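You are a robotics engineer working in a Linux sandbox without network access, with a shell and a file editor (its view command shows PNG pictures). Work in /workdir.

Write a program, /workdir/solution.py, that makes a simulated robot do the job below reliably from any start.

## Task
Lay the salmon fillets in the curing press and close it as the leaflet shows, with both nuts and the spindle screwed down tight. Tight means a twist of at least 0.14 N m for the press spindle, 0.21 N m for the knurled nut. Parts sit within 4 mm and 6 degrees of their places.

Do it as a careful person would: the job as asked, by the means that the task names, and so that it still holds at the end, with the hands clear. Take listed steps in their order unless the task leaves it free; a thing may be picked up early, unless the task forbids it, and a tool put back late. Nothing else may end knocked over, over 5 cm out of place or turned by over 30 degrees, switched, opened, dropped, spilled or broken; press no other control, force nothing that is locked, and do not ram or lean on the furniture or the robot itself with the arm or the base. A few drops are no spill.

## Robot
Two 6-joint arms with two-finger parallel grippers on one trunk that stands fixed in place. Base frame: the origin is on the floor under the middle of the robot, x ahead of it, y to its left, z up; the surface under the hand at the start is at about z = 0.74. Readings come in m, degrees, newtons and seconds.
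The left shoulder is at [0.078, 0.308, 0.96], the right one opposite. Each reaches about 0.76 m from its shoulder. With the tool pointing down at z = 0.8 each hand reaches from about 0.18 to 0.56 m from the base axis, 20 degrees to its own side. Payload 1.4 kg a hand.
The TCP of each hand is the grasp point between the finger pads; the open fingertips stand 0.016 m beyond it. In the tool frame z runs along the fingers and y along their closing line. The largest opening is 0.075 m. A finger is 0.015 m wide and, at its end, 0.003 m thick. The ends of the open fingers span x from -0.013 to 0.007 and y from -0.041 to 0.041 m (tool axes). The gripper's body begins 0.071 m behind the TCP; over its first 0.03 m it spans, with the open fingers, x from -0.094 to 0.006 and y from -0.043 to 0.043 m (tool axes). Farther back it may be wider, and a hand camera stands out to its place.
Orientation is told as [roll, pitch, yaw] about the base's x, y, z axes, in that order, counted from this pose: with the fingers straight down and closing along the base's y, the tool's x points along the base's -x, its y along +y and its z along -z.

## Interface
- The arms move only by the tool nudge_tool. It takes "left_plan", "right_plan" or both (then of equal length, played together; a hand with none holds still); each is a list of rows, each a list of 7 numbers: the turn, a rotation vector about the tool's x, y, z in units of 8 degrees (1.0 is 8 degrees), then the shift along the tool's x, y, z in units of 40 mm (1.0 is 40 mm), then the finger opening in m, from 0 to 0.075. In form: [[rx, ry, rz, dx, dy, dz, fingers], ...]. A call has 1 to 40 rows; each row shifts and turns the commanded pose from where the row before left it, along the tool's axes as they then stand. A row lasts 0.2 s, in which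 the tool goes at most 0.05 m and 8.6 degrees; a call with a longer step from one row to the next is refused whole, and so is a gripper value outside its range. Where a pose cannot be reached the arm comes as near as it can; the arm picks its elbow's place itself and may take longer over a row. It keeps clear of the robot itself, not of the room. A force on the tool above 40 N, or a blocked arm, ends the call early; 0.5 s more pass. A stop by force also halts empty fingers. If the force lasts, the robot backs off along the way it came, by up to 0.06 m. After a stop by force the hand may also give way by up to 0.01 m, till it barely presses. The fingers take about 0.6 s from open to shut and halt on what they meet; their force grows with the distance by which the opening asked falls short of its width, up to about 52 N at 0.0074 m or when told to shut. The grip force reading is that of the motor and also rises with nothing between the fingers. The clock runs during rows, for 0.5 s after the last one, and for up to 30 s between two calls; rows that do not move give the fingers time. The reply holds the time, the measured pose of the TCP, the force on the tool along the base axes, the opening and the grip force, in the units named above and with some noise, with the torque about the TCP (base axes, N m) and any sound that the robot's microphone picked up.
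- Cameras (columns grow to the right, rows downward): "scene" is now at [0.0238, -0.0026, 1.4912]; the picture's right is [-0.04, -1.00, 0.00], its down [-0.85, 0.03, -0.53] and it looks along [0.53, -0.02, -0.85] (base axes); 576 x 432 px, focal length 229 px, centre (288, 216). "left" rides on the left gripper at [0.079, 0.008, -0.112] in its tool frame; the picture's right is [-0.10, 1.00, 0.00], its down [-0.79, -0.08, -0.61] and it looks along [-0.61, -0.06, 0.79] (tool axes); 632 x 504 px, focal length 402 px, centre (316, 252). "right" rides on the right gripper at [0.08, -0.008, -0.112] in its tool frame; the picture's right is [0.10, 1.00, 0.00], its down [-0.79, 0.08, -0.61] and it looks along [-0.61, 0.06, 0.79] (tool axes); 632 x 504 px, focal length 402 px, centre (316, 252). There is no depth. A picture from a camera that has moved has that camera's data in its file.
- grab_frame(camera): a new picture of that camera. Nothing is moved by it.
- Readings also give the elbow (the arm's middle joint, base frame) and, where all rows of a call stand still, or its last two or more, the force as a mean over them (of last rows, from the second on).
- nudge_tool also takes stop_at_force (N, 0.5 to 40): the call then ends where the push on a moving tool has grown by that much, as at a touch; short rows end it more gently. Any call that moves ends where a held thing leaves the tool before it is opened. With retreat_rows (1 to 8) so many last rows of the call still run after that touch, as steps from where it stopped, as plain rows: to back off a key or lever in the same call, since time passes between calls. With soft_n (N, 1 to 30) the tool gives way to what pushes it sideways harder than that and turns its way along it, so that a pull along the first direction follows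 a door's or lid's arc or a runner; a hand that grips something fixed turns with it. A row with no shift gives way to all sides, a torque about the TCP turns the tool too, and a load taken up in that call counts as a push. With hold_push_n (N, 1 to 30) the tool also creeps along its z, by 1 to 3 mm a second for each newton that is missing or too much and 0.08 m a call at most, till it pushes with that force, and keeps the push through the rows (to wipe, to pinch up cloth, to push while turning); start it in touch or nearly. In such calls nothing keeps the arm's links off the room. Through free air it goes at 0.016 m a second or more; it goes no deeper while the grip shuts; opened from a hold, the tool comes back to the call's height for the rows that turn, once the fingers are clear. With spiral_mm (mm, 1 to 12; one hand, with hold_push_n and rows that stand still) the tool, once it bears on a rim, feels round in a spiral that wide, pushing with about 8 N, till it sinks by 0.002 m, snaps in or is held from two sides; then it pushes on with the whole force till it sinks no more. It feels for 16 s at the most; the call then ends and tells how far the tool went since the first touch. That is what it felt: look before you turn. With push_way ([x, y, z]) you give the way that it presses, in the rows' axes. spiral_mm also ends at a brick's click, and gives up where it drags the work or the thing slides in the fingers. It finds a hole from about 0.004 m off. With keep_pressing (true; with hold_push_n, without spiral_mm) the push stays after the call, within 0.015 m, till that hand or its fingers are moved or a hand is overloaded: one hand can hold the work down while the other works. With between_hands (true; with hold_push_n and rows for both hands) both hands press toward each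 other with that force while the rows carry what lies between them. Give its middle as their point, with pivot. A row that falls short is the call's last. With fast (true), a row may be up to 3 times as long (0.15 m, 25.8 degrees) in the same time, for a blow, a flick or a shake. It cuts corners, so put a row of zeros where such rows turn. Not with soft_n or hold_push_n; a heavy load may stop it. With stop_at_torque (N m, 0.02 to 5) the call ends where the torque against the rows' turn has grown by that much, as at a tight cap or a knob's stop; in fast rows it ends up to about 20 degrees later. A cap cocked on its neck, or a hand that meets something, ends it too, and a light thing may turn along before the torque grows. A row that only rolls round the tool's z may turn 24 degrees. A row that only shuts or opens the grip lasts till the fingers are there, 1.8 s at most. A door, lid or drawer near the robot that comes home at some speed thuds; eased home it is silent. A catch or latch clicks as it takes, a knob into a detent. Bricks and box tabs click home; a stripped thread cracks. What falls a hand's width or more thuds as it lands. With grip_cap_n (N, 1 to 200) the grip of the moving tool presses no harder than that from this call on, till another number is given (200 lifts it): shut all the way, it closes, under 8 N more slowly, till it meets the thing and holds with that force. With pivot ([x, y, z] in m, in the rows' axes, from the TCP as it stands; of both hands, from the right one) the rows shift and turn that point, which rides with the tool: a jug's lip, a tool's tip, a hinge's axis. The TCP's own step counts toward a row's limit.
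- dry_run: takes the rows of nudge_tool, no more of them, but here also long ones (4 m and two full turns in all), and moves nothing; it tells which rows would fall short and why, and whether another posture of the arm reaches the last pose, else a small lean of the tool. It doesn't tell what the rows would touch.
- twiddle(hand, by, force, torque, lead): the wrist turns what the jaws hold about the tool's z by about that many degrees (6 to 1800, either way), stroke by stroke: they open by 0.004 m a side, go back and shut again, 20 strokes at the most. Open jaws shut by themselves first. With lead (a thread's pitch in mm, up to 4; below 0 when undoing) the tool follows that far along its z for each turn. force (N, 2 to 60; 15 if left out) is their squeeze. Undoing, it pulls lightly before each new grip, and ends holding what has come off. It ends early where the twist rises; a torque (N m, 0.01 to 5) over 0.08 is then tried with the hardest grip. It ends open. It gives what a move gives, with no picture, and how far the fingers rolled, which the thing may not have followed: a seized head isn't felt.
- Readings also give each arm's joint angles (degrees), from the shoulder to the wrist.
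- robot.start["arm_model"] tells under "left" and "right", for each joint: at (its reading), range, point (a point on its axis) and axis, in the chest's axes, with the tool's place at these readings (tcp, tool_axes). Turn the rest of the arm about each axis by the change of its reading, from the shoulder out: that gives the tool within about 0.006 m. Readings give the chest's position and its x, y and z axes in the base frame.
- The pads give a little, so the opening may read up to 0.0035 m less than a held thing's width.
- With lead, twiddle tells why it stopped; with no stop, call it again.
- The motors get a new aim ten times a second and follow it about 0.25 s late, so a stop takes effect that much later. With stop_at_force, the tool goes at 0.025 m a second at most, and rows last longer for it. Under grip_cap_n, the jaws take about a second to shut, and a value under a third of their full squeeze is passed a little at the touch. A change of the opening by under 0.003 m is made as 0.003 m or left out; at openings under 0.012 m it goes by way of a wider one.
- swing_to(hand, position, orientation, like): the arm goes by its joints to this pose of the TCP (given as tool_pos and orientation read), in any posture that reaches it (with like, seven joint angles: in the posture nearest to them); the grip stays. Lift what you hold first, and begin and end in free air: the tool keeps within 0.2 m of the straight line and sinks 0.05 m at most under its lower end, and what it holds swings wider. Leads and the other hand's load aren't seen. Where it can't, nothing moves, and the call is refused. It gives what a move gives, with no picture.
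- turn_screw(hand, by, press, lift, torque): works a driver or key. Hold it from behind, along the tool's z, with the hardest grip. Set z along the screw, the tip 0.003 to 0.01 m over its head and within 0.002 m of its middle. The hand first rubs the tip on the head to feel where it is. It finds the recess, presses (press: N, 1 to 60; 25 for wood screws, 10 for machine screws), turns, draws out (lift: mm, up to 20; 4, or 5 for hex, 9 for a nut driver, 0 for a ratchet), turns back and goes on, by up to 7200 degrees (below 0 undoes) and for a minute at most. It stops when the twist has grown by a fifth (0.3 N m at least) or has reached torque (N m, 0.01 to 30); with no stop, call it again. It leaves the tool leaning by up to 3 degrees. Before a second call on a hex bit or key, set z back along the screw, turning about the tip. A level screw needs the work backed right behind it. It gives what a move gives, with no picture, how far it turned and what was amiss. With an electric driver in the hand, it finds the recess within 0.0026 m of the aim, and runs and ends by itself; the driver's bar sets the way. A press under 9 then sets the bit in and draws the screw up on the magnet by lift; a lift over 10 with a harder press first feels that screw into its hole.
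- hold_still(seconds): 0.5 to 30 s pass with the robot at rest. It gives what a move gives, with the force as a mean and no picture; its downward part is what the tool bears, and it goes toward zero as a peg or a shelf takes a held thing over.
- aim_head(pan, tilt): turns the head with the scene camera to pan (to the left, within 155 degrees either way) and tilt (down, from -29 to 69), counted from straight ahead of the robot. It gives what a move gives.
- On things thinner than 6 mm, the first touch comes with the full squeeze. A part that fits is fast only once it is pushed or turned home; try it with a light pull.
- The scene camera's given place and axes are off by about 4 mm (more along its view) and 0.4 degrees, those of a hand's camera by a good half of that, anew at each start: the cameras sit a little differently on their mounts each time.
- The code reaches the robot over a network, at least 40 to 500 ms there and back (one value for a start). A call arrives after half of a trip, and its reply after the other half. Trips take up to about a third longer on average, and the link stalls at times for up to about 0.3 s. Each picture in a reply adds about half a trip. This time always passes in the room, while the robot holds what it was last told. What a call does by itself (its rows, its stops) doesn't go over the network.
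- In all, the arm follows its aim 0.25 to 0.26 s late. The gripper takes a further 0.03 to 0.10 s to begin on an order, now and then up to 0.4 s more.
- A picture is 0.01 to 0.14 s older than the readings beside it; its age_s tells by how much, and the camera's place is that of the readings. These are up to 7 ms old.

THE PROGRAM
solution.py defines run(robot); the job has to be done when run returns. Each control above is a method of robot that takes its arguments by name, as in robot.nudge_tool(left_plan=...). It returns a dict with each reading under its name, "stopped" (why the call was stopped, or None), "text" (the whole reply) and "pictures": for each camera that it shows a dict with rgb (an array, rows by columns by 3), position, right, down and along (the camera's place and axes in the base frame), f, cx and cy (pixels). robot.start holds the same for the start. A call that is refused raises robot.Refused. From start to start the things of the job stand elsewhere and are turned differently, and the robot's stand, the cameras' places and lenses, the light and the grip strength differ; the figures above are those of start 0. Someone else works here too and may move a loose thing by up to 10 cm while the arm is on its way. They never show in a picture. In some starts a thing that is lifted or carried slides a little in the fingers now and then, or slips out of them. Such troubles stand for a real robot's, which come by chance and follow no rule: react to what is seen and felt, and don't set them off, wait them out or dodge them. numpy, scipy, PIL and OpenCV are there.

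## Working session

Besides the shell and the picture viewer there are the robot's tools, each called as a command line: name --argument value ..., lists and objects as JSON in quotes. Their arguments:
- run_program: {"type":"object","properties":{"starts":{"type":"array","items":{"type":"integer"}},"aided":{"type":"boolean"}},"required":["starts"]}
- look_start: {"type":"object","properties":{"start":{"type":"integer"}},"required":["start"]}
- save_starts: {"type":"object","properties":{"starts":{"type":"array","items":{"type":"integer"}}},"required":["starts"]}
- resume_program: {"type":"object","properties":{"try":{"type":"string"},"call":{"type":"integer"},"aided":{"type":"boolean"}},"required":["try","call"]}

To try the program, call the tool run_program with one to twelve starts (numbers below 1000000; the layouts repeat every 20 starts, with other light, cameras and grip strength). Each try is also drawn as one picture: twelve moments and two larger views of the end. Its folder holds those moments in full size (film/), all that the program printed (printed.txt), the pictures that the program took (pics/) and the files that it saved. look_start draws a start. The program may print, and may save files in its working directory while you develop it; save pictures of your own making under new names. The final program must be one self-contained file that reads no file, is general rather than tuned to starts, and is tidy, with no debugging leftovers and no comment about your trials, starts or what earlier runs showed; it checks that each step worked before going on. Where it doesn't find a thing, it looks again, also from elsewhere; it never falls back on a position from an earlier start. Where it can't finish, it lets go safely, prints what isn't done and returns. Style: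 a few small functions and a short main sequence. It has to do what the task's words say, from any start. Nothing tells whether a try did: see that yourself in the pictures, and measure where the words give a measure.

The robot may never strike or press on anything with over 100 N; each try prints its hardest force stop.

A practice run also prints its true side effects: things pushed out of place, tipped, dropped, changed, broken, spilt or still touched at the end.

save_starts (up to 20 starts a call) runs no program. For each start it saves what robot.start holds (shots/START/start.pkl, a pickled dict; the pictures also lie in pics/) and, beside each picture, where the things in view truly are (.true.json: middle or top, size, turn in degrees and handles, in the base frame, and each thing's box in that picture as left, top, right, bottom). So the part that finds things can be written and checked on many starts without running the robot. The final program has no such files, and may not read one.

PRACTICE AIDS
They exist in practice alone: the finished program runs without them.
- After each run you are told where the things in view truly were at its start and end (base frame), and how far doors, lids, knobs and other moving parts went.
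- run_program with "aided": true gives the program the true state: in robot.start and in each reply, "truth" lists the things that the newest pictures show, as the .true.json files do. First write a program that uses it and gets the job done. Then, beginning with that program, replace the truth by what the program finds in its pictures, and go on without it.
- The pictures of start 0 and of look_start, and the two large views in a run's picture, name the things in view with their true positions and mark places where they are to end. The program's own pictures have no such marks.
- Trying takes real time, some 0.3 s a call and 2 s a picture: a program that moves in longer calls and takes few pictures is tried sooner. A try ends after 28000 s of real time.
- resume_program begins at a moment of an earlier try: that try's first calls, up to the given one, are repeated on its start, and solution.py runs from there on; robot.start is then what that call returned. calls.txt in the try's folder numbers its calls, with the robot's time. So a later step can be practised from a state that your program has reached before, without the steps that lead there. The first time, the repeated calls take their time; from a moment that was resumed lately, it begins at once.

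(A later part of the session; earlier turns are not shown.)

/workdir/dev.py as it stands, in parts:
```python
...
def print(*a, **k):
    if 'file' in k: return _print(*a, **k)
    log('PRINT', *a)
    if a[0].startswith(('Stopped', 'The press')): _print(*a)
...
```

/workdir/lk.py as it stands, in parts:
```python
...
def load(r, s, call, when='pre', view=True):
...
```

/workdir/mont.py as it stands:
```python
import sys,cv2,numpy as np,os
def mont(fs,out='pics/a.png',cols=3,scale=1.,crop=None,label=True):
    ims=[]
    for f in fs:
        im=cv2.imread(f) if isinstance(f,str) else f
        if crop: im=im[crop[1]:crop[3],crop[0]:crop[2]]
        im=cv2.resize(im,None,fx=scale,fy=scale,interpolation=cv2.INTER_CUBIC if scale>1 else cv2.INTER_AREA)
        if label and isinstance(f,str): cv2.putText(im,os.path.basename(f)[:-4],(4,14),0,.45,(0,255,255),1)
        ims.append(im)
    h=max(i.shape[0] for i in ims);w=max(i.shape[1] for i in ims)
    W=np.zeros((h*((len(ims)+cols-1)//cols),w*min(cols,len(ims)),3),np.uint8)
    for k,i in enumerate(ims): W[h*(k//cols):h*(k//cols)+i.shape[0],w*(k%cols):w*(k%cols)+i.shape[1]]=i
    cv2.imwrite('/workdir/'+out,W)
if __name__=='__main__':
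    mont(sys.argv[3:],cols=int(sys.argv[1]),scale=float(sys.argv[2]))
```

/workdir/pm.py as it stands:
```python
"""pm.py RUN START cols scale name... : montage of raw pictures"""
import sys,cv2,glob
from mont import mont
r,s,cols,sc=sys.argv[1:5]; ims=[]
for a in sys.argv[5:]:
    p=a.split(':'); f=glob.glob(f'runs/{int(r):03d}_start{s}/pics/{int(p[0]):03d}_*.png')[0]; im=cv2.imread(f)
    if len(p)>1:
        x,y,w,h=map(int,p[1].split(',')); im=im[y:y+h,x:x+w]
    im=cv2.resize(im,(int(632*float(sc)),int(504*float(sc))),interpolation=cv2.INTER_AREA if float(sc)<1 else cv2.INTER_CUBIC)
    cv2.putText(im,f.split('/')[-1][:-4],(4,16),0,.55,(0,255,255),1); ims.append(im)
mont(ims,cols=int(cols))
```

```bash
cd /workdir && cat src/f_plan.py
```

```text
# ---------------------------------------------------------------- clearance and routes

@functools.cache
def hand_spheres(opening):
    """Spheres on the gripper, in the tool's frame: rows of x, y, z, radius and the clearance wanted."""
    points = [*skin_of(slab(100, 86, -90, -71, '', x=-44).size, .013)]
    for sections in (finger(opening, side) for side in ENDS):
        for a, b, c, d in [*sections, *(sections[1:] + sections[:-1]) / 2]:
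            count = 2 + int((a - d)[0] / .009)
            points += [*np.linspace(a, d, count), *np.linspace(b, c, count)]
    spheres = np.vstack([np.c_[points, np.zeros(len(points))],
                         np.linspace([-.044, 0, -.115, .03], [-.044, 0, -.166, .03], 4),
                         np.linspace([-.015, 0, -.115, .008], [.07, 0, -.112, .008], 8),
                         [[.08, y, -.112, .017] for y in (-.008, .008)]])
    return np.c_[spheres, .002 + .045 * np.minimum(norm(spheres[:, :3] - [0, 0, .016], axis=1), .2)]


def spine(links):
    """Points along the middle of the forearm, the wrist and the hand."""
    return np.vstack([apply(links[2], np.linspace([.06, 0, .06], [.22, 0, .06], 6)), apply(links[3], [[0, 0, 0], [0, 0, -.04]]),
                      apply(links[4], [[.03, 0, 0], [.06, 0, 0]]),
                      apply(links[6], [[-.044, 0, -.14], [-.044, 0, -.08], [0, 0, 0], [.05, 0, -.112]])])


class Space:
    """An arm's obstacles: the table, the parts, the robot's trunk, and the other arm if it stays beside.
    One part may be left out, or taken to lie at another pose."""

    def __init__(self, world, arm, without=None, at=None, beside=False):
        bodies = [(thing.kind, thing.pose) for thing in world.things if thing is not without and thing.carrier is not arm]
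        bodies += [] if at is None else [(without.kind, at)]
        self.arm, self.bodies = arm, [(kind, T[:3, 3], inv(T)) for kind, T in bodies]
        self.brush = (without or arm.load).brush if without or arm.load else 0
        self.other = np.vstack([spine(arm.other.links(q)) for q in (arm.other.q, *arm.other.ahead)]) if beside else 9 * UP

    def gaps(self, spheres):
        """The distance to the table and to each near part, as a share of what is wanted.
        A fillet gives a little to the fingers' flanks."""
        points, radii, wanted = spheres[:, :3], spheres[:, 3], spheres[:, 4]
        low, high = points.min(0), points.max(0)
        gaps = [((points[:, 2] - TABLE - radii) / wanted).min()]
        for kind, centre, back in self.bodies:
            if norm(centre - np.clip(centre, low, high)) < kind.radius + .06:
                local = apply(back, points)
                k = (abs(local - kind.box[0]) - kind.box[1]).max(1) < radii + 3 * wanted
                if k.any():
                    give = (.002 * (kind is FILLET) + self.brush * (kind in LAID)) * np.minimum((points[k, 2] - low[2]) / .012, 1)
                    gaps.append(((kind.distance(local[k]) + give - radii[k]) / wanted[k]).min())
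        return np.array(gaps)

    def clearances(self, q, opening, load=None):
        """The same for the whole arm and its load. The fingertips may all but brush the ground."""
        links = shift(z=.002) @ self.arm.stance() @ self.arm.links(q + self.arm.slack(q))
        hand, middle = hand_spheres(round(opening, 3)), spine(links)
        spheres = [np.c_[apply(links[6], hand[:, :3]), hand[:, 3:]], np.c_[middle[:10], np.tile([.036, .01], (10, 1))]]
        if load:
            skin = apply(load.place, load.kind.skin)
            spheres.append(np.c_[apply(links[6], skin), 0 * skin[:, 0], .004 + .04 * norm(skin, axis=1)])
        apart = norm(middle[:, None] - self.other, axis=-1).min()
        x, y, z = spheres[0][:, :3].T
        trunk = min(np.hypot(x - .06, abs(y) - .3)[z < 1.05].min(initial=1) - .13, x[z < .9].min(initial=1) - .17)
        return np.r_[self.gaps(np.vstack(spheres)), (apart - .13) / .015, trunk / .015]

    def room(self, path, opening, load):
        return min((self.clearances(q, opening, load).min() for q in path), default=9)

    def crowding(self, q, opening):
        """The cost of a posture for its want of room, and for being like one that the arm has failed to reach."""
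        gaps, failures = self.clearances(q, opening), sum(abs(q - failed).max() < 10 for failed in self.arm.failed)
        return (np.maximum(0, 2.5 - gaps) ** 3).sum() / 4 + 3 * failures if gaps.min() > .4 else np.inf

    def open_above(self, T, opening, load):
        path = climb(self.arm, T, max(TABLE + .22, T[2, 3] + .04))
        return path is not None and self.room(path, opening, load) > .45


def strain(q):
    """The cost of a posture near the arm's limits."""
    if q is None:
        return np.inf
    return (max(0, 50 - q[2]) / 25) ** 2 + (q[5] / 120) ** 2 * .3 + (q[5] / 120) ** 8 + ((q[4] - 90) / 80) ** 4 + (q[3] / 90) ** 8


def climb(arm, T, z):
    """Joint angles on the way from T up to the height z. Where the reach ends, the hand tips outward, then draws back."""
    path, give = [], 0
    outward = shift(*T[:3, 3]) @ spin('z', heading(T[:3, 3] - arm.shoulder))
    for rise in np.linspace(0, z - T[2, 3], 2 + int((z - T[2, 3]) / .02))[1:] if z > T[2, 3] else []:
        while True:
            q = arm.joints(outward @ shift(-.005 * max(0, give - 12), 0, rise) @ spin('y', -1.5 * min(give, 12)) @ inv(outward) @ T)
            if q is not None and q[2] > 19 + min(8, 70 * rise):
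                break
            if (give := give + 1) > 50:
                return None
        path.append(q)
    return path


def above(arm, T, height):
    """The pose that the arm comes to when it climbs from T."""
    path = climb(arm, T, T[2, 3] + height)
    if path is None:
        raise Trouble(f'the {arm.name} arm cannot reach that far')
    return arm.true_pose(path[-1]) if path else T


def route(world, arm, goal, opening, margin=1., bend=(0, 0, 0)):
    """The lowest clear way to a pose: the legs up, across and down, each as joint angles and a step.
    On the way across, the shoulder, elbow and wrist may bend aside by some degrees."""
    space, end, best = Space(world, arm, beside=True), arm.joints(goal), (-np.inf, None)
    if end is None:
        raise Trouble(f'the {arm.name} arm cannot reach that far')
    openings = arm.width, max(arm.width, opening), max(arm.width * bool(arm.load), opening)
    up, down = [], []
    for z in TABLE + np.array([0, .09, .13, .17, .21, .25, .29, .33]):
        up, down = climb(arm, arm.tool, z) or up, climb(arm, goal, z) or down
        a, b = [arm.q, *up][-1], [end, *down][-1]
        t = np.linspace(0, 1, 3 + int((abs(b - a).max() + norm(bend)) / 2.5))[:, None]
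        across = a + t * (b - a) + np.sin(np.pi * t) * np.r_[0, bend, 0, 0]
        legs = up, list(np.clip(across, *JOINT_RANGE)), [end, *down][-2::-1]
        rooms = [space.room(leg, width, arm.load) for leg, width in zip(legs, openings)]
        worth = min(rooms[1], 2.5 * rooms[2], 2.5) + min(3 * rooms[0], 1)
        least = min(margin, space.room([a], openings[1], arm.load) - .1)
        if rooms[1] > least and rooms[2] > .4 * margin and worth > best[0] + .05:
            best = worth, [(leg, top * np.clip(room / 2, .4, 1)) for leg, room, top in zip(legs, rooms, (.025, .04, .025))]
        if worth == 3.5:
            break
    if best[1] is None:
        raise Trouble(f'the {arm.name} arm has no clear way')
    return best[1] if best[1][2][0] else best[1][:2]


# ---------------------------------------------------------------- grips

def sites(width, low, high, spots=((0, 0),), turns=(0,), cost=0, swing=0, origin=np.eye(4)):
    """Where a part is gripped (mm): at spots, across a width, with the fingertips down to low and the pads
    touching up to high. At turn 0 the fingers close along y; in a rough grip they may come askew by the swing."""
    return [(cost + (x / 60) ** 2 * (len(spots) > 1), origin @ shift(x / 1000, y / 1000, (low + high) / 2000) @ spin('z', turn),
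             width / 1000, (high - low) / 1000, swing) for x, y in spots for turn in turns]


HOVER = .035
PAD = np.array([(x, 0, z) for z in range(-4, 17, 2) for x in np.linspace(np.interp(-z, -FINGER_Z, FINGER_BACK), 6.8, 5)]) / 1000
TILTS = (-30, -15, 0, 10, 20, 30, 38, 45, 50, 54, 58)
SITES = {
    DISH: sites(2.5, 12, 36, [(x, 57.75) for x in (-30, 0, 30)], (0, 180)) + sites(2.5, 12, 36, [(90.75, 0)], (90, 270), 1),
    RACK: sites(3, 32, 58, [(84.2, 0)], (90, 270)) + sites(32, 32, 58, [(84.2, 0)], (0, 180), 1),
    SACHET: [site for low in (3, 6, 8)
             for site in sites(22, low, 16, [(x, 0) for x in (-12, 0, 12)], cost=(low / 6) ** 2, swing=42)],
    FILLET: [site for x in (0, -8, 8, -12, 12) for low in (4, 8, 12) if abs(x) + low < 22
             for site in sites(48, low, 24, [(x, 0)], cost=(x / 10) ** 2 + low / 16, swing=42)],
    LEMON: sites(41.6, 3, 10), CUCUMBER: sites(41.6, 3, 10), CAP: sites(37, 2, 14),
    PLATE: sites(27.5, 10, 26, turns=range(0, 180, 15)),
    BEAM: sites(38, 2, 20, [(x, 0) for x in (-95, -75, -50, -25, 0, 25, 50, 75, 95)]),
    COLLAR: sites(28, 1.5, 9), NUT: sites(30, 4, 16), SPINDLE: sites(47, 60, 75, turns=(0, 15, 30, 45))}
# The same for parts on their side or head, counted from the ground under them.
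SIDE_SITES = {kind: sites(width, low, low + 14, [(0, 0), (4, 0)], (0, 180))
              for kind, width, low in ((CAP, 37, 11), (COLLAR, 28, 7), (NUT, 30, 8))}
SIDE_SITES[SPINDLE] = sites(47, 14, 34, [(5, 0)], (0, 180))
HEAD_SITES = {CAP: sites(37, 2, 14), NUT: sites(30, 1.5, 11), SPINDLE: sites(11.5, 48, 64, turns=(0, 15, 30, 45))}
# To fetch a spindle that lies far off, its shaft and the faces of its knob will do.
KNOB = LYING @ shift(z=.0666) @ spin('y', -90)
FETCH_SITES = [site for x, low, cost in ((-30, 7, 0), (-40, 5, 1), (-48, 3, 3))
               for site in sites(11.5, low, low + 11, [(x, 0)], (0, 180), cost, 42)]
FETCH_SITES += [site for side in ENDS for y, low in ((14, 6), (9, 11))
                for site in sites(15, low, low + 8, [(0, side * y)], (-90 * side,), 2, 42, KNOB)]


class Grip(collections.namedtuple('Grip', 'cost arm site tool width depth slant final opening', defaults=(0, None, None))):
    """Site and tool count from the thing, final is the tool's pose counted from the seat.
    Fingers that come askew need the slant on top of the width."""

    def fits(self, opening):
        return min(.75 * self.width, self.width - .0014) < opening < self.width + self.slant + .005


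@functools.cache
def grip_at(depth, tilt, swing):
    """The tool's pose in a site's frame, tilted about the closing line, which is level but may be swung."""
    R = spin('z', swing) @ spin('y', -tilt) @ DOWNWARD
    pad = apply(R, PAD)
    middle = pad[pad[:, 2] < pad[:, 2].min() + depth].mean(0)
    return shift(-middle[0], -middle[1], -depth / 2 - pad[:, 2].min()) @ R


def way_down(kind, pose, tool, tips=(0,)):
    """How a thing that is taken from this pose, with the tool's pose counted from it, is best laid on the table:
    how often it then still has to be turned over, its pose there, and that in which it is let go, which may be tipped."""
    rests, hand, turns = (kind.rests[0], *kind.tumbles), hand_spheres(.03), np.array([spin('z', a) for a in range(0, 360, 5)])
    for needed, rest in enumerate(rests[:1 + np.argmin([abs(lean(rest) - lean(pose)) for rest in rests])]):
        ups = (rest @ turns @ tool)[:, 2]
        rest = rest @ turns[np.argmin(abs(ups[:, 1]) + ups[:, 2]) * sideways(rest)]
        for tip in tips:
            T = rest @ tool @ spin('y', tip) @ inv(tool)
            T = shift(*(apply(rest, kind.box[0]) - apply(T, kind.box[0]))[:2], -apply(T, kind.skin)[:, 2].min() * bool(tip)) @ T
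            if (apply(T @ tool, hand[:, :3])[:, 2] - hand[:, 3] - .6 * hand[:, 4]).min() > -.002:
                return needed, rest, T
    return needed, rest, rest


def grips(arms, kind, pose, rough=False):
    """Ways to hold a thing that lies at this pose, cheapest first. Rough ones serve to fetch it or to turn it over.
    A fillet is best held at a slant, which keeps the fingers off the rack's handle."""
    rest, places, tilts, found = kind.rest_like(pose), SITES[kind], TILTS, []
    tumbled, best = lean(rest) > lean(kind.rests[0]) + 1, 48 * (kind is FILLET and not rough)
    if lean(rest):
        places = SIDE_SITES[kind] + FETCH_SITES * (rough and kind is SPINDLE) if sideways(rest) else HEAD_SITES[kind]
        tilts += (62, 65, -38, -42, -45, -50, -58) if tumbled else (62, 65)
    for (cost, site, width, depth, most), tilt, swing in itertools.product(places, tilts, (0, -15, 15, -30, 30, -42, 42)):
        if abs(swing) <= most * rough:
            tool = inv(rest) @ site @ grip_at(depth, tilt, swing)
            cost += ((tilt - best) / 45) ** 2 + (tilt < 0) + (swing / 15) ** 2
            cost += rough and tumbled and 8 * way_down(kind, pose, tool)[0]
            found += [Grip(cost, arm, inv(rest) @ site, tool, width, depth, .0004 * abs(swing)) for arm in arms]
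    return sorted(found, key=lambda grip: grip.cost)


def best_pose(space, poses, openings, spares, limit=30):
    """The cheapest of these tool poses that has room, and reach for some spare moves: cost, index, opening."""
    arm, best = space.arm, (limit, None, None)
    for cost, i, q in sorted((strain(q), i, q) for i, q in enumerate(map(arm.joints, poses))):
        if cost >= best[0]:
            break
        if all(arm.joints(spare @ poses[i]) is not None for spare in spares):
            best = min([best] + [(cost + space.crowding(q, opening), i, opening) for opening in openings], key=lambda b: b[0])
    return best


def placings(world, arms, thing, pose, task):
    """The grips of a thing that lies at this pose which can bring it to its seat, cheapest and untried first."""
    goal, spaces, found = task.goal(), {arm: Space(world, arm, thing) for arm in arms}, []
    turns = [spin('z', turn) for turn in range(0, 360, 180 if thing.kind.period == 180 else 15)]
    swings = [goal @ spin('z', turn) @ inv(goal) @ shift(.003, 0, 0) for turn in (-30, -60) if thing.kind is NUT]
    spares = [shift(.006, 0, task.hover), *swings]
    spares += [shift(.004, 0, task.hover) @ goal @ spin('y', 4 * end) @ inv(goal) for end in ENDS if thing.kind is BEAM]
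    for grip in grips(arms, thing.kind, pose):
        space, load = spaces[grip.arm], Thing(thing.kind, inv(grip.tool))
        cost, i, _ = best_pose(space, [goal @ turn @ grip.tool for turn in turns], [grip.width + .003], spares)
        if i is not None and space.open_above(shift(z=task.hover) @ goal @ turns[i] @ grip.tool, grip.width, load):
            final = turns[i] @ grip.tool
            cost += sum(space.crowding(grip.arm.joints(move @ goal @ final), grip.width) for move in swings)
            cost += 2 * sum(arm is grip.arm and np.allclose(tried, final, atol=.01) for arm, tried in task.tried)
            found.append(grip._replace(cost=grip.cost + cost, final=final))
    return sorted(found, key=lambda grip: grip.cost)


def choose(world, thing, pose, options, limit=30):
    """The best of these grips that can take the thing where it lies, if any."""
    spaces, best = {arm: Space(world, arm, thing, pose) for arm in {grip.arm for grip in options}}, None
    turns = [spin('z', turn) for turn in range(0, 360, 360 if sideways(pose) else thing.kind.period or 15)]
    spare = shift(.002, 0, .045 if thing.kind is SPINDLE and lean(pose) < 45 else .02)
    for grip in itertools.takewhile(lambda grip: grip.cost < limit, options):
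        space, openings = spaces[grip.arm], [min(grip.width + grip.slant + gap, OPEN) for gap in (.0045, .007, .013, .022)]
        cost, i, opening = best_pose(space, [pose @ turn @ grip.tool for turn in turns], openings, [spare], limit - grip.cost)
        if i is not None and space.open_above(pose @ turns[i] @ grip.tool, opening, None):
            limit = grip.cost + cost
            best = grip._replace(cost=limit, site=turns[i] @ grip.site, tool=turns[i] @ grip.tool, opening=opening)
    return best


# ---------------------------------------------------------------- handier places

def awkward(arm, kind, T):
    """The cost of a place on the table: things lie best at a handy distance, pointing at the shoulder."""
    way = T[:3, 3] - arm.shoulder
    turn = wrap(bearing(T) - heading(way), 360 if kind is SPINDLE else kind.period or 1)
    return ((norm(way[:2]) - .38) / .08) ** 2 + (turn / 35) ** 2


def elbow_room(world, space, kind, T):
    """The least distance of a thing at T from the table's edge and from other things."""
    skin = apply(T, kind.skin)
    inside = min(cv2.pointPolygonTest(world.rim, p, True) for p in cv2.convexHull(np.float32(skin[:, :2]))[:, 0]) - .005
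    return min(inside, .02 * space.gaps(np.c_[skin, np.tile([0, .02], (len(skin), 1))])[1:].min(initial=3))


def free_spot(world, arm, task):
    """The place on the table for the arm's load from which it is best taken to its seat."""
    thing, space, found = arm.load, Space(world, arm), []
    kind = thing.kind
    needed, rest, tipped = way_down(kind, thing.pose, inv(thing.place), (0, 6, -6, 12, -12, 20, -20))
    arms = arm, arm.other
    options = grips(arms, kind, rest, True) if needed else placings(world, arms, thing, shift(z=TABLE) @ rest, task)
    takers = {grip.arm: grip.cost for grip in options[::-1]} or {arm: 0}
    spots = [shift(*arm.shoulder[:2], TABLE) @ spin('z', azimuth) @ shift(radius) @ spin('z', turn) @ rest
             for radius in np.arange(.3, .66, .035) for azimuth in range(-63, 64, 7) for turn in range(0, 360, 20)]
    places = collections.Counter()
    for T in sorted(spots, key=lambda T: min(cost + awkward(taker, kind, T) for taker, cost in takers.items())):
        tool = T @ inv(rest) @ tipped @ inv(thing.place)
        place = (*T[:2, 3] // .03, bearing(T) // 30 * (kind.period > 0 or sideways(T)))
        q = arm.joints(shift(z=.004) @ tool)
        if places[place] < 3 and strain(q) < 3 and (room := elbow_room(world, space, kind, T)) > .008:
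            cost = strain(q) + max(0, 3 - room / .012) ** 2 + space.crowding(q, arm.width + .012)
            if cost < np.inf and space.open_above(shift(z=.02) @ tool, arm.width, thing):
                grip = choose(world, thing, T, options)
                found.append((cost + (grip.cost if grip else 40 + awkward(arm, kind, T)), tool @ thing.place))
                places[place] += 1
        if len(found) > (25 if any(cost < 30 for cost, _ in found) else 120):
            break
    if not found:
        raise Trouble(f'there is no place to set the {kind.name} down')
    return min(found, key=lambda item: item[0])[1]


def touches(arm, point, rolls):
    """Tool poses that set the closed fingertips' lowest edge on a point."""
    for tilt, roll, aside in itertools.product((25, 35, 45, 52, 57, 61, 65, 70, 75), rolls, (0, -15, 15, -30, 30, -50, 50)):
        T = hand_pose((0, 0, 0), heading(point - arm.shoulder) + aside, tilt, roll)
        tips = apply(T, [finger(0, side)[0] for side in ENDS]).reshape(-1, 3)
        yield shift(*point - tips[tips[:, 2] < tips[:, 2].min() + .0005].mean(0)) @ T


def pulls(arm, thing):
    """Ways to draw a thing with the fingertips: a cost, the point where they catch it and the legs of their path.
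    The beam is hooked by a hole, other things behind their far edge or as near to that as the arm gets.
    A lying spindle is better rolled round its tip, by a push on its knob, hub or shaft."""
    def leg(degrees, length):
        return spin('z', degrees)[:3, 0] * length
    if thing.kind is BEAM:
        ways = [leg(degrees, length) for degrees in range(0, 360, 30) for length in (.05, .1, .15)]
        for end, first, second in itertools.product(ENDS, ways, ways):
            if first @ second > 0:
                yield 10 * (norm(first) + norm(second)), apply(thing.pose, [end * STUD_X / 1000, 0, .02]), (first, second)
        return
    if thing.kind is SPINDLE and sideways(thing.pose):
        tip = shift(*thing.pose[:3, 3]) @ spin('z', bearing(thing.pose))
        side = np.sign(wrap(bearing(thing.pose) - heading(tip[:3, 3] - arm.shoulder)))
        for (x, y, z), turn in itertools.product(((.064, .029, .028), (.048, .018, .02), (.04, .014, .012)), (35, 50)):
            arc = [apply(tip @ spin('z', side * a), [x, -side * y, z]) for a in (0, turn / 2, turn)]
            yield -15 - 100 * x - turn / 4, arc[0], np.diff(arc, axis=0)
    skin = apply(thing.pose, np.vstack([skin_of(size, .003) for size in thing.kind.solids]))
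    middle = skin.mean(0)
    for aside, short, length in itertools.product(range(-100, 101, 25), np.arange(0, .045, .007), (.03, .05, .08, .12)):
        way = leg(heading(arm.shoulder - middle) + aside, 1)
        strip = skin[abs(np.cross(skin - middle, way)[:, 2]) < .005]
        point = middle + way * (((strip - middle) @ way).min() - .008 + short)
        yield 200 * short + (aside / 30) ** 2 + 30 * max(0, length - .08), np.r_[point[:2], strip[:, 2].max()], (way * length,)


def trail(thing, point, legs):
    """The poses that the thing takes as it is drawn; a long one follows like a trailer."""
    T, poses = thing.pose, []
    for step in (leg / count for leg in legs for count in [round(norm(leg) / .01)] for _ in range(count)):
        tail = (T[:3, 3] - point) * [1, 1, 0]
        turn = np.degrees(np.cross(step, tail)[2] / norm(tail) / {BEAM: .19, SPINDLE: .07}.get(thing.kind, np.inf))
        T, point = shift(*point + step) @ spin('z', turn) @ shift(*-point) @ T, point + step
        poses.append(T)
    return poses


def clear_pulls(world, arms, thing):
    """The pulls that have room, handiest and untried first:
    the arm, the tool's pose at the catch, the fingertips' path and the thing's last pose."""
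    spaces, starts = {arm: Space(world, arm, thing) for arm in arms}, {}
    options = [(cost + awkward(arm, thing.kind, poses[-1]) + 5 * repeats, arm, point, legs, poses) for arm in arms
               for cost, point, legs in pulls(arm, thing) if norm((point - arm.shoulder)[:2]) < .78
               for poses, repeats in [(trail(thing, point, legs), sum(norm(point - p) < .008 for p in thing.catches))]]
    least = min(.005, elbow_room(world, spaces[arms[0]], thing.kind, thing.pose) - .001)
    for _, arm, point, legs, poses in sorted(options, key=lambda option: option[0]):
        space = spaces[arm]

        def cost(T):
            q = arm.joints(T)
            return np.inf if q is None or arm.joints(shift(z=.012) @ T) is None else strain(q) + space.crowding(q, 0)
        if (key := (arm, *point)) not in starts:
            found = [(cost(T), T) for T in touches(arm, point, (0, -45, 45) + (-90, 90) * (thing.kind is not BEAM))
                     if thing.kind.distance(apply(inv(thing.pose) @ T, hand_spheres(0)[:, :3])).min() > -.001]
            starts[key] = [T for c, T in sorted(found, key=lambda item: item[0]) if c < np.inf and space.open_above(T, 0, None)]
        if starts[key] and all(elbow_room(world, space, thing.kind, T) > least for T in poses[::-1]):
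            moves = np.cumsum([0 * UP, *np.repeat(legs, 4, 0) / 4], 0)
            costs = [max(cost(shift(*move) @ T) for move in moves) for T in starts[key][:12]]
            if min(costs) < cost(starts[key][0]) + 2:
                yield arm, starts[key][np.argmin(costs)], point + moves[::4], poses[-1]


def choose_pull(world, arms, thing):
    """The handiest pull after which the thing can be gripped, or else has the freest way to the robot."""
    found = []
    for pull in itertools.islice(clear_pulls(world, arms, thing), 40):
        arm, _, _, end = pull
        if len(found) < 12 and choose(world, thing, end, grips(arms, thing.kind, end, True), 12):
            return pull
        way = spin('z', heading(arm.shoulder - end[:3, 3]))[:3, 0]
        room = min(elbow_room(world, Space(world, arm, thing), thing.kind, shift(*way * far) @ end) for far in (.02, .04, .06))
        found.append((min(room, .008), pull))
    if not found:
        raise Trouble(f'the {thing.kind.name} is out of reach')
    return max(found, key=lambda item: item[0])[1]
```

```bash
cd /workdir && python3 pm.py 43 204 4 .55 551 558 563 575 591 609 620 623 644 700 880 1048; cp pics/a.png pics/b.png; python3 pm.py 43 208 4 .55 10 716 719 723 725 757 759 764
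```

```text
(no output)
```

View /workdir/pics/b.png

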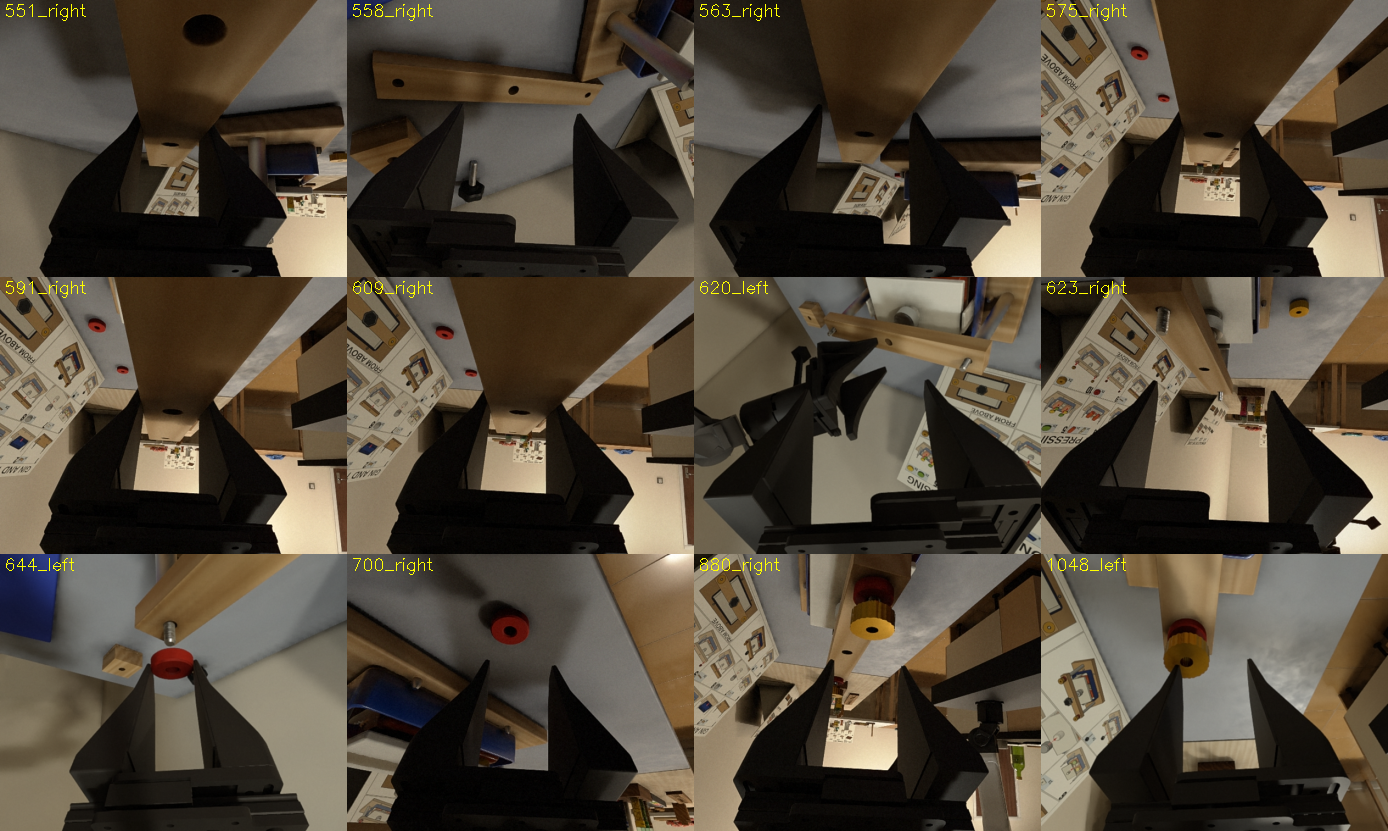

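View /workdir/pics/a.png

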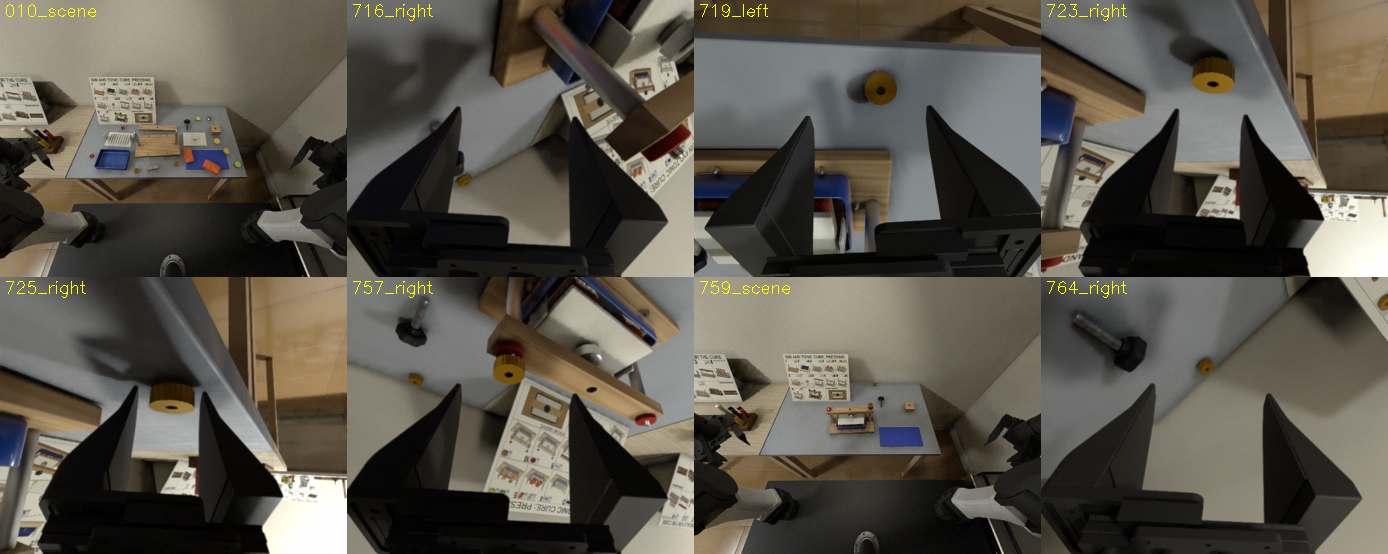

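```bash
cd /workdir && python3 - <<'E'
import pickle,glob
for d in sorted(glob.glob('runs/04[0-2]_start*8'))+sorted(glob.glob('runs/03*_start*8')):
    n=int(d.split('start')[1])
    if n%20!=8: continue
    seen=[]
    for f in sorted(glob.glob(d+'/rec/*.pkl')):
        for t in pickle.load(open(f,'rb'))['truth'] or []:
            if t['name']=='knurled nut' and t['centre'][0]>.6 and (not seen or seen[-1][1]!=t['centre']): seen.append((f[-8:-4],t['centre']))
    print(d,seen[:6])
E
ls runs/043_start210/pics | grep png | sed 's/.png//; s/_left/l/; s/_right/r/; s/_scene/S/' | sort -n | tr '\n' ' ' | cut -c150-900; echo;  ls runs/043_start208/pics | grep png | sed 's/.png//; s/_left/l/; s/_right/r/; s/_scene/S/' | sort -n | tr '\n' ' ' | cut -c1-600
```

```text
runs/042_start148 []
runs/031_start8 []
runs/032_start8 []
runs/033_start108 []
runs/034_start108 []
 092l 097l 100l 104l 111l 116l 119l 121r 123l 124r 130l 131r 135l 136r 138l 139r 151l 155r 157r 159r 165r 169r 172r 173l 176r 177l 180r 181l 192r 196r 199r 203r 207r 212r 214r 216r 223r 224r 228r 235r 238l 241l 246l 250l 253l 254r 256l 257r 260l 261l 267l 273l 275l 277l 282l 286l 288l 289r 292l 293r 299l 300r 307l 310l 312l 315l 320l 323l 326l 327r 329l 330r 333l 334r 340l 343l 345l 349r 352r 359r 363r 365r 366r 370r 380l 383l 388l 394l 396l 397l 406r 408r 413l 417S 419l 422r 425l 428r 431l 435r 438l 441r 444l 447r 450S 452l 455r 458l 461r 464l 467r 471l 474r 477l 480r 482S 484l 487r 490l 493r 496l 499r 503l 506r 509l 512r 514S 516l 519r 522l 525r 528l 531r 534l 538r 541l 544r 546S 548l 551r 554l 557r 560l 563r 566l 570r 573l 576r 578S 580l 

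000S 000l 000r 002l 006r 010S 013l 014l 016l 019l 021l 024l 028r 029r 031r 034r 036r 039r 044l 047l 049l 054l 059l 062l 063r 065l 066r 070l 071r 077l 078r 081r 085l 090l 093l 096l 101l 106l 109l 110r 112l 113r 115l 116r 126l 130r 132r 135r 139r 144r 146r 147l 150r 151l 155r 156l 166r 168r 171r 173r 175S 177r 180r 184r 189r 194r 198r 199l 202r 203l 208r 209l 217r 219r 223l 225l 229l 232l 235l 236r 239l 240r 244l 245r 252l 254l 256l 258l 262r 266r 269r 273r 277r 279r 282r 287r 291r 293r 294l 296r 297l 300r 301l 307r 311r 313r 316r 321r 325r 327r 328l 330r 331l 335r 336l 344r 347r 349r 351r 356r 
```

```bash
cd /workdir && python3 pm.py 43 208 3 .7 10:230,150,200,160 175:230,150,200,160 759:230,150,200,160 39 482 583; cp pics/a.png pics/b.png; python3 pm.py 43 210 4 .55 151 267 273 307 310 340 343 345 359 370 380 383 388 397 406 413
```

```text
(no output)
```

View /workdir/pics/b.png

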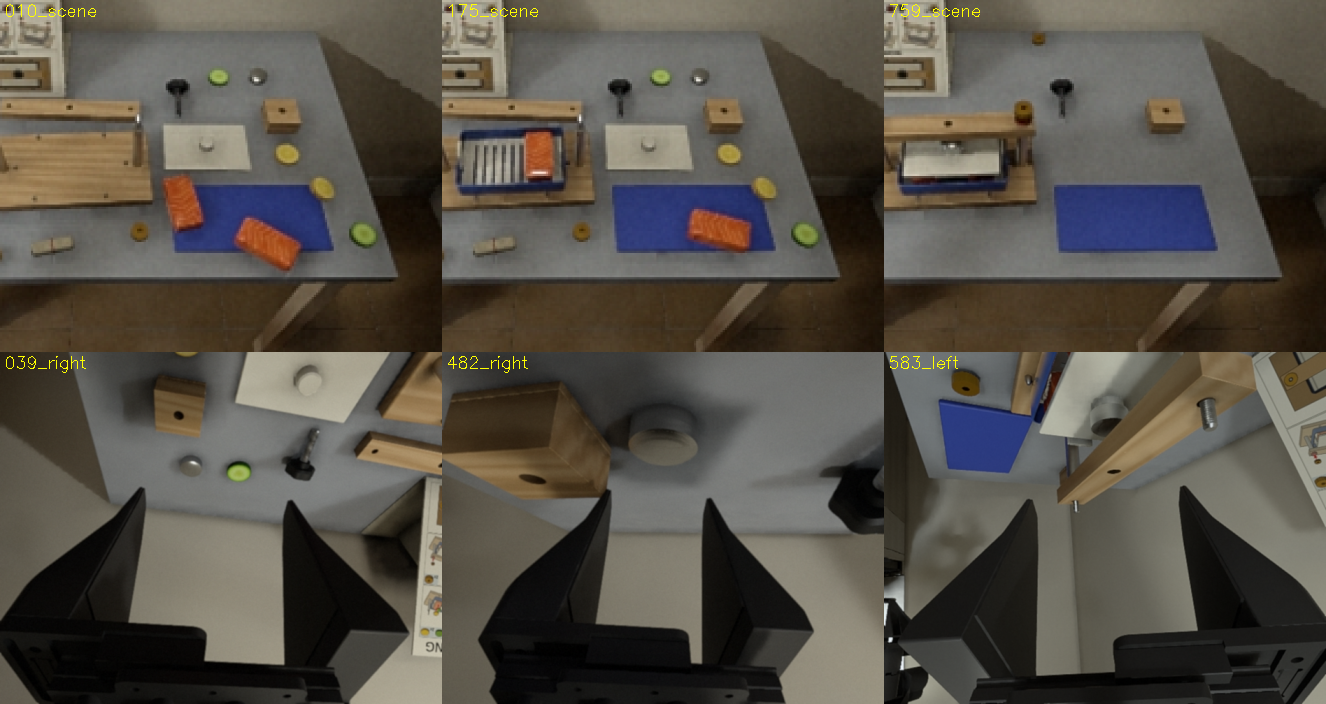

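View /workdir/pics/a.png

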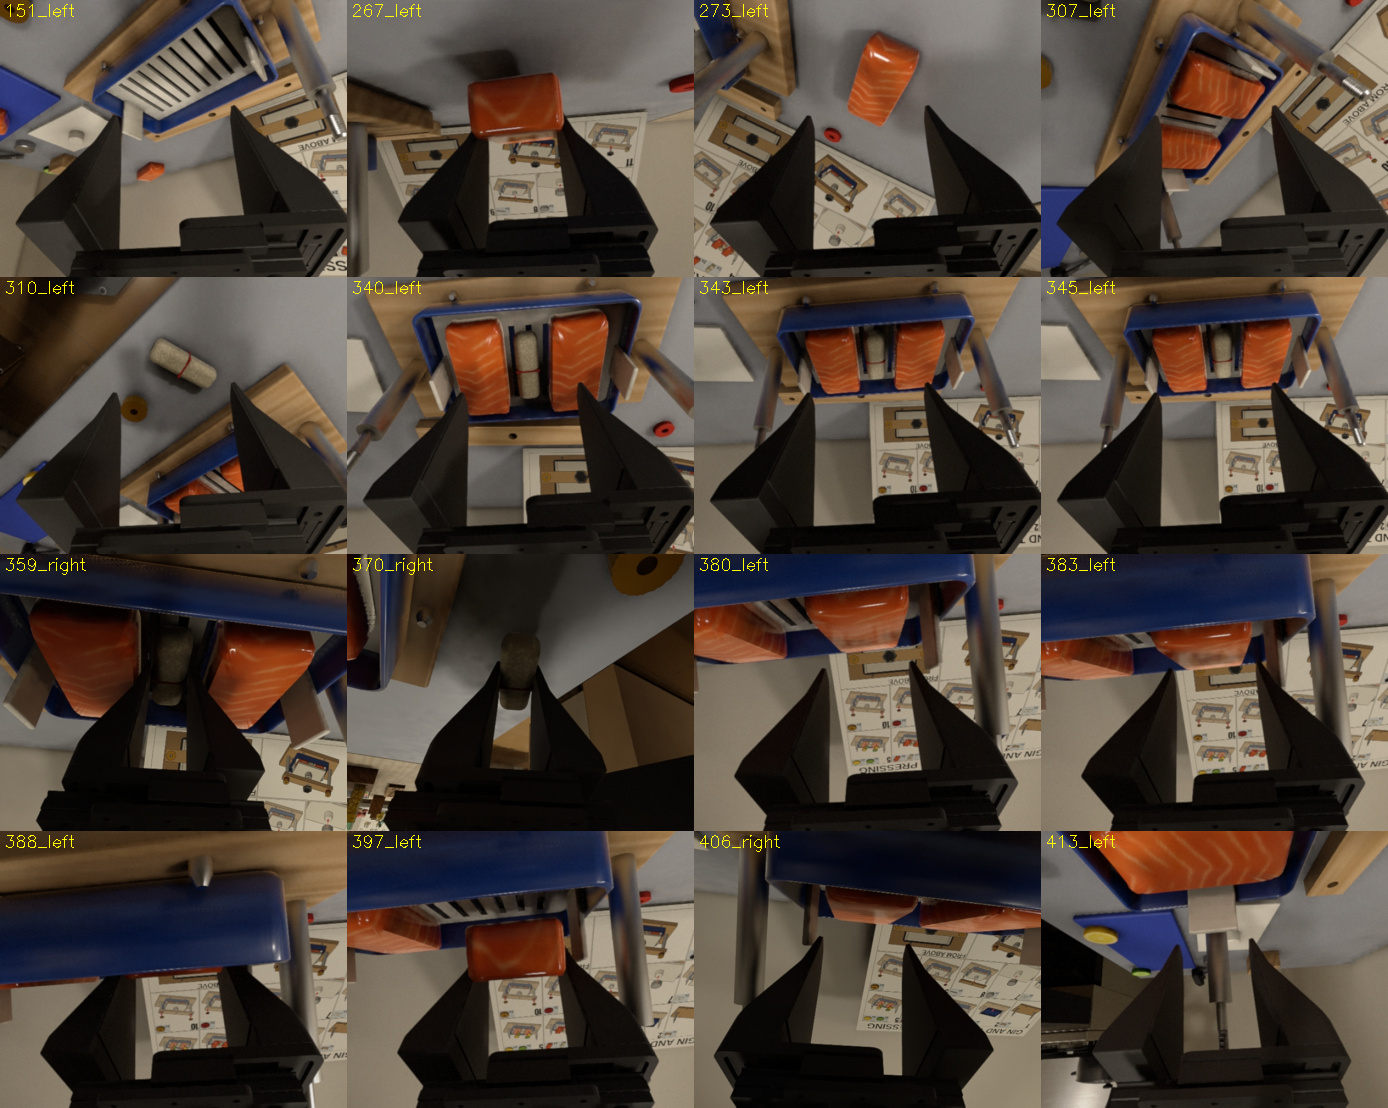

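```bash
cd /workdir && python3 pm.py 43 208 4 .55 692 693 696 697 700 701 704 705 713 716 ; cp pics/a.png pics/b.png; python3 pm.py 43 204 4 .55 1028 1032 1036 1043 1054 1058 1064 1067; sed -n 645,665p runs/043_start208/calls.txt | tr '\n' ';'; tail -45 runs/043_start204/calls.txt | tr '\n' ';'
```

```text
645 1151.0 s grab_frame;646 1151.9 s grab_frame;647 1155.3 s nudge_tool;648 1156.9 s nudge_tool;649 1157.0 s grab_frame;650 1157.7 s grab_frame;651 1159.5 s nudge_tool;652 1160.5 s nudge_tool;653 1162.5 s nudge_tool;654 1164.5 s nudge_tool;655 1167.9 s nudge_tool;656 1173.5 s nudge_tool;657 1173.6 s grab_frame;658 1178.7 s nudge_tool;659 1180.7 s nudge_tool;660 1180.8 s grab_frame;661 1186.2 s nudge_tool;662 1190.7 s nudge_tool;663 1190.8 s grab_frame;664 1194.4 s nudge_tool;665 1199.8 s nudge_tool;961 1987.8 s grab_frame;962 1990.8 s nudge_tool;963 1996.9 s nudge_tool;964 2001.0 s nudge_tool;965 2001.2 s grab_frame;966 2003.4 s nudge_tool;967 2005.0 s nudge_tool;968 2007.4 s nudge_tool;969 2007.7 s grab_frame;970 2009.8 s nudge_tool;971 2011.6 s nudge_tool;972 2013.1 s nudge_tool;973 2014.5 s nudge_tool;974 2016.1 s nudge_tool;975 2017.9 s nudge_tool;976 2018.2 s grab_frame;977 2020.3 s nudge_tool;978 2021.9 s nudge_tool;979 2023.5 s nudge_tool;980 2025.9 s nudge_tool;981 2026.2 s grab_frame;982 2028.5 s nudge_tool;983 2030.3 s nudge_tool;984 2031.6 s nudge_tool;985 2033.0 s nudge_tool;986 2034.8 s nudge_tool;987 2035.1 s grab_frame;988 2037.2 s nudge_tool;989 2038.8 s nudge_tool;990 2041.2 s nudge_tool;991 2041.5 s grab_frame;992 2043.8 s nudge_tool;993 2045.6 s nudge_tool;994 2046.8 s nudge_tool;995 2048.4 s nudge_tool;996 2050.2 s nudge_tool;997 2050.5 s grab_frame;998 2052.7 s nudge_tool;999 2055.1 s nudge_tool;1000 2055.4 s grab_frame;1001 2057.7 s nudge_tool;1002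 2059.4 s nudge_tool;1003 2060.6 s nudge_tool;1004 2061.7 s nudge_tool;1005 2065.9 s nudge_tool;
```

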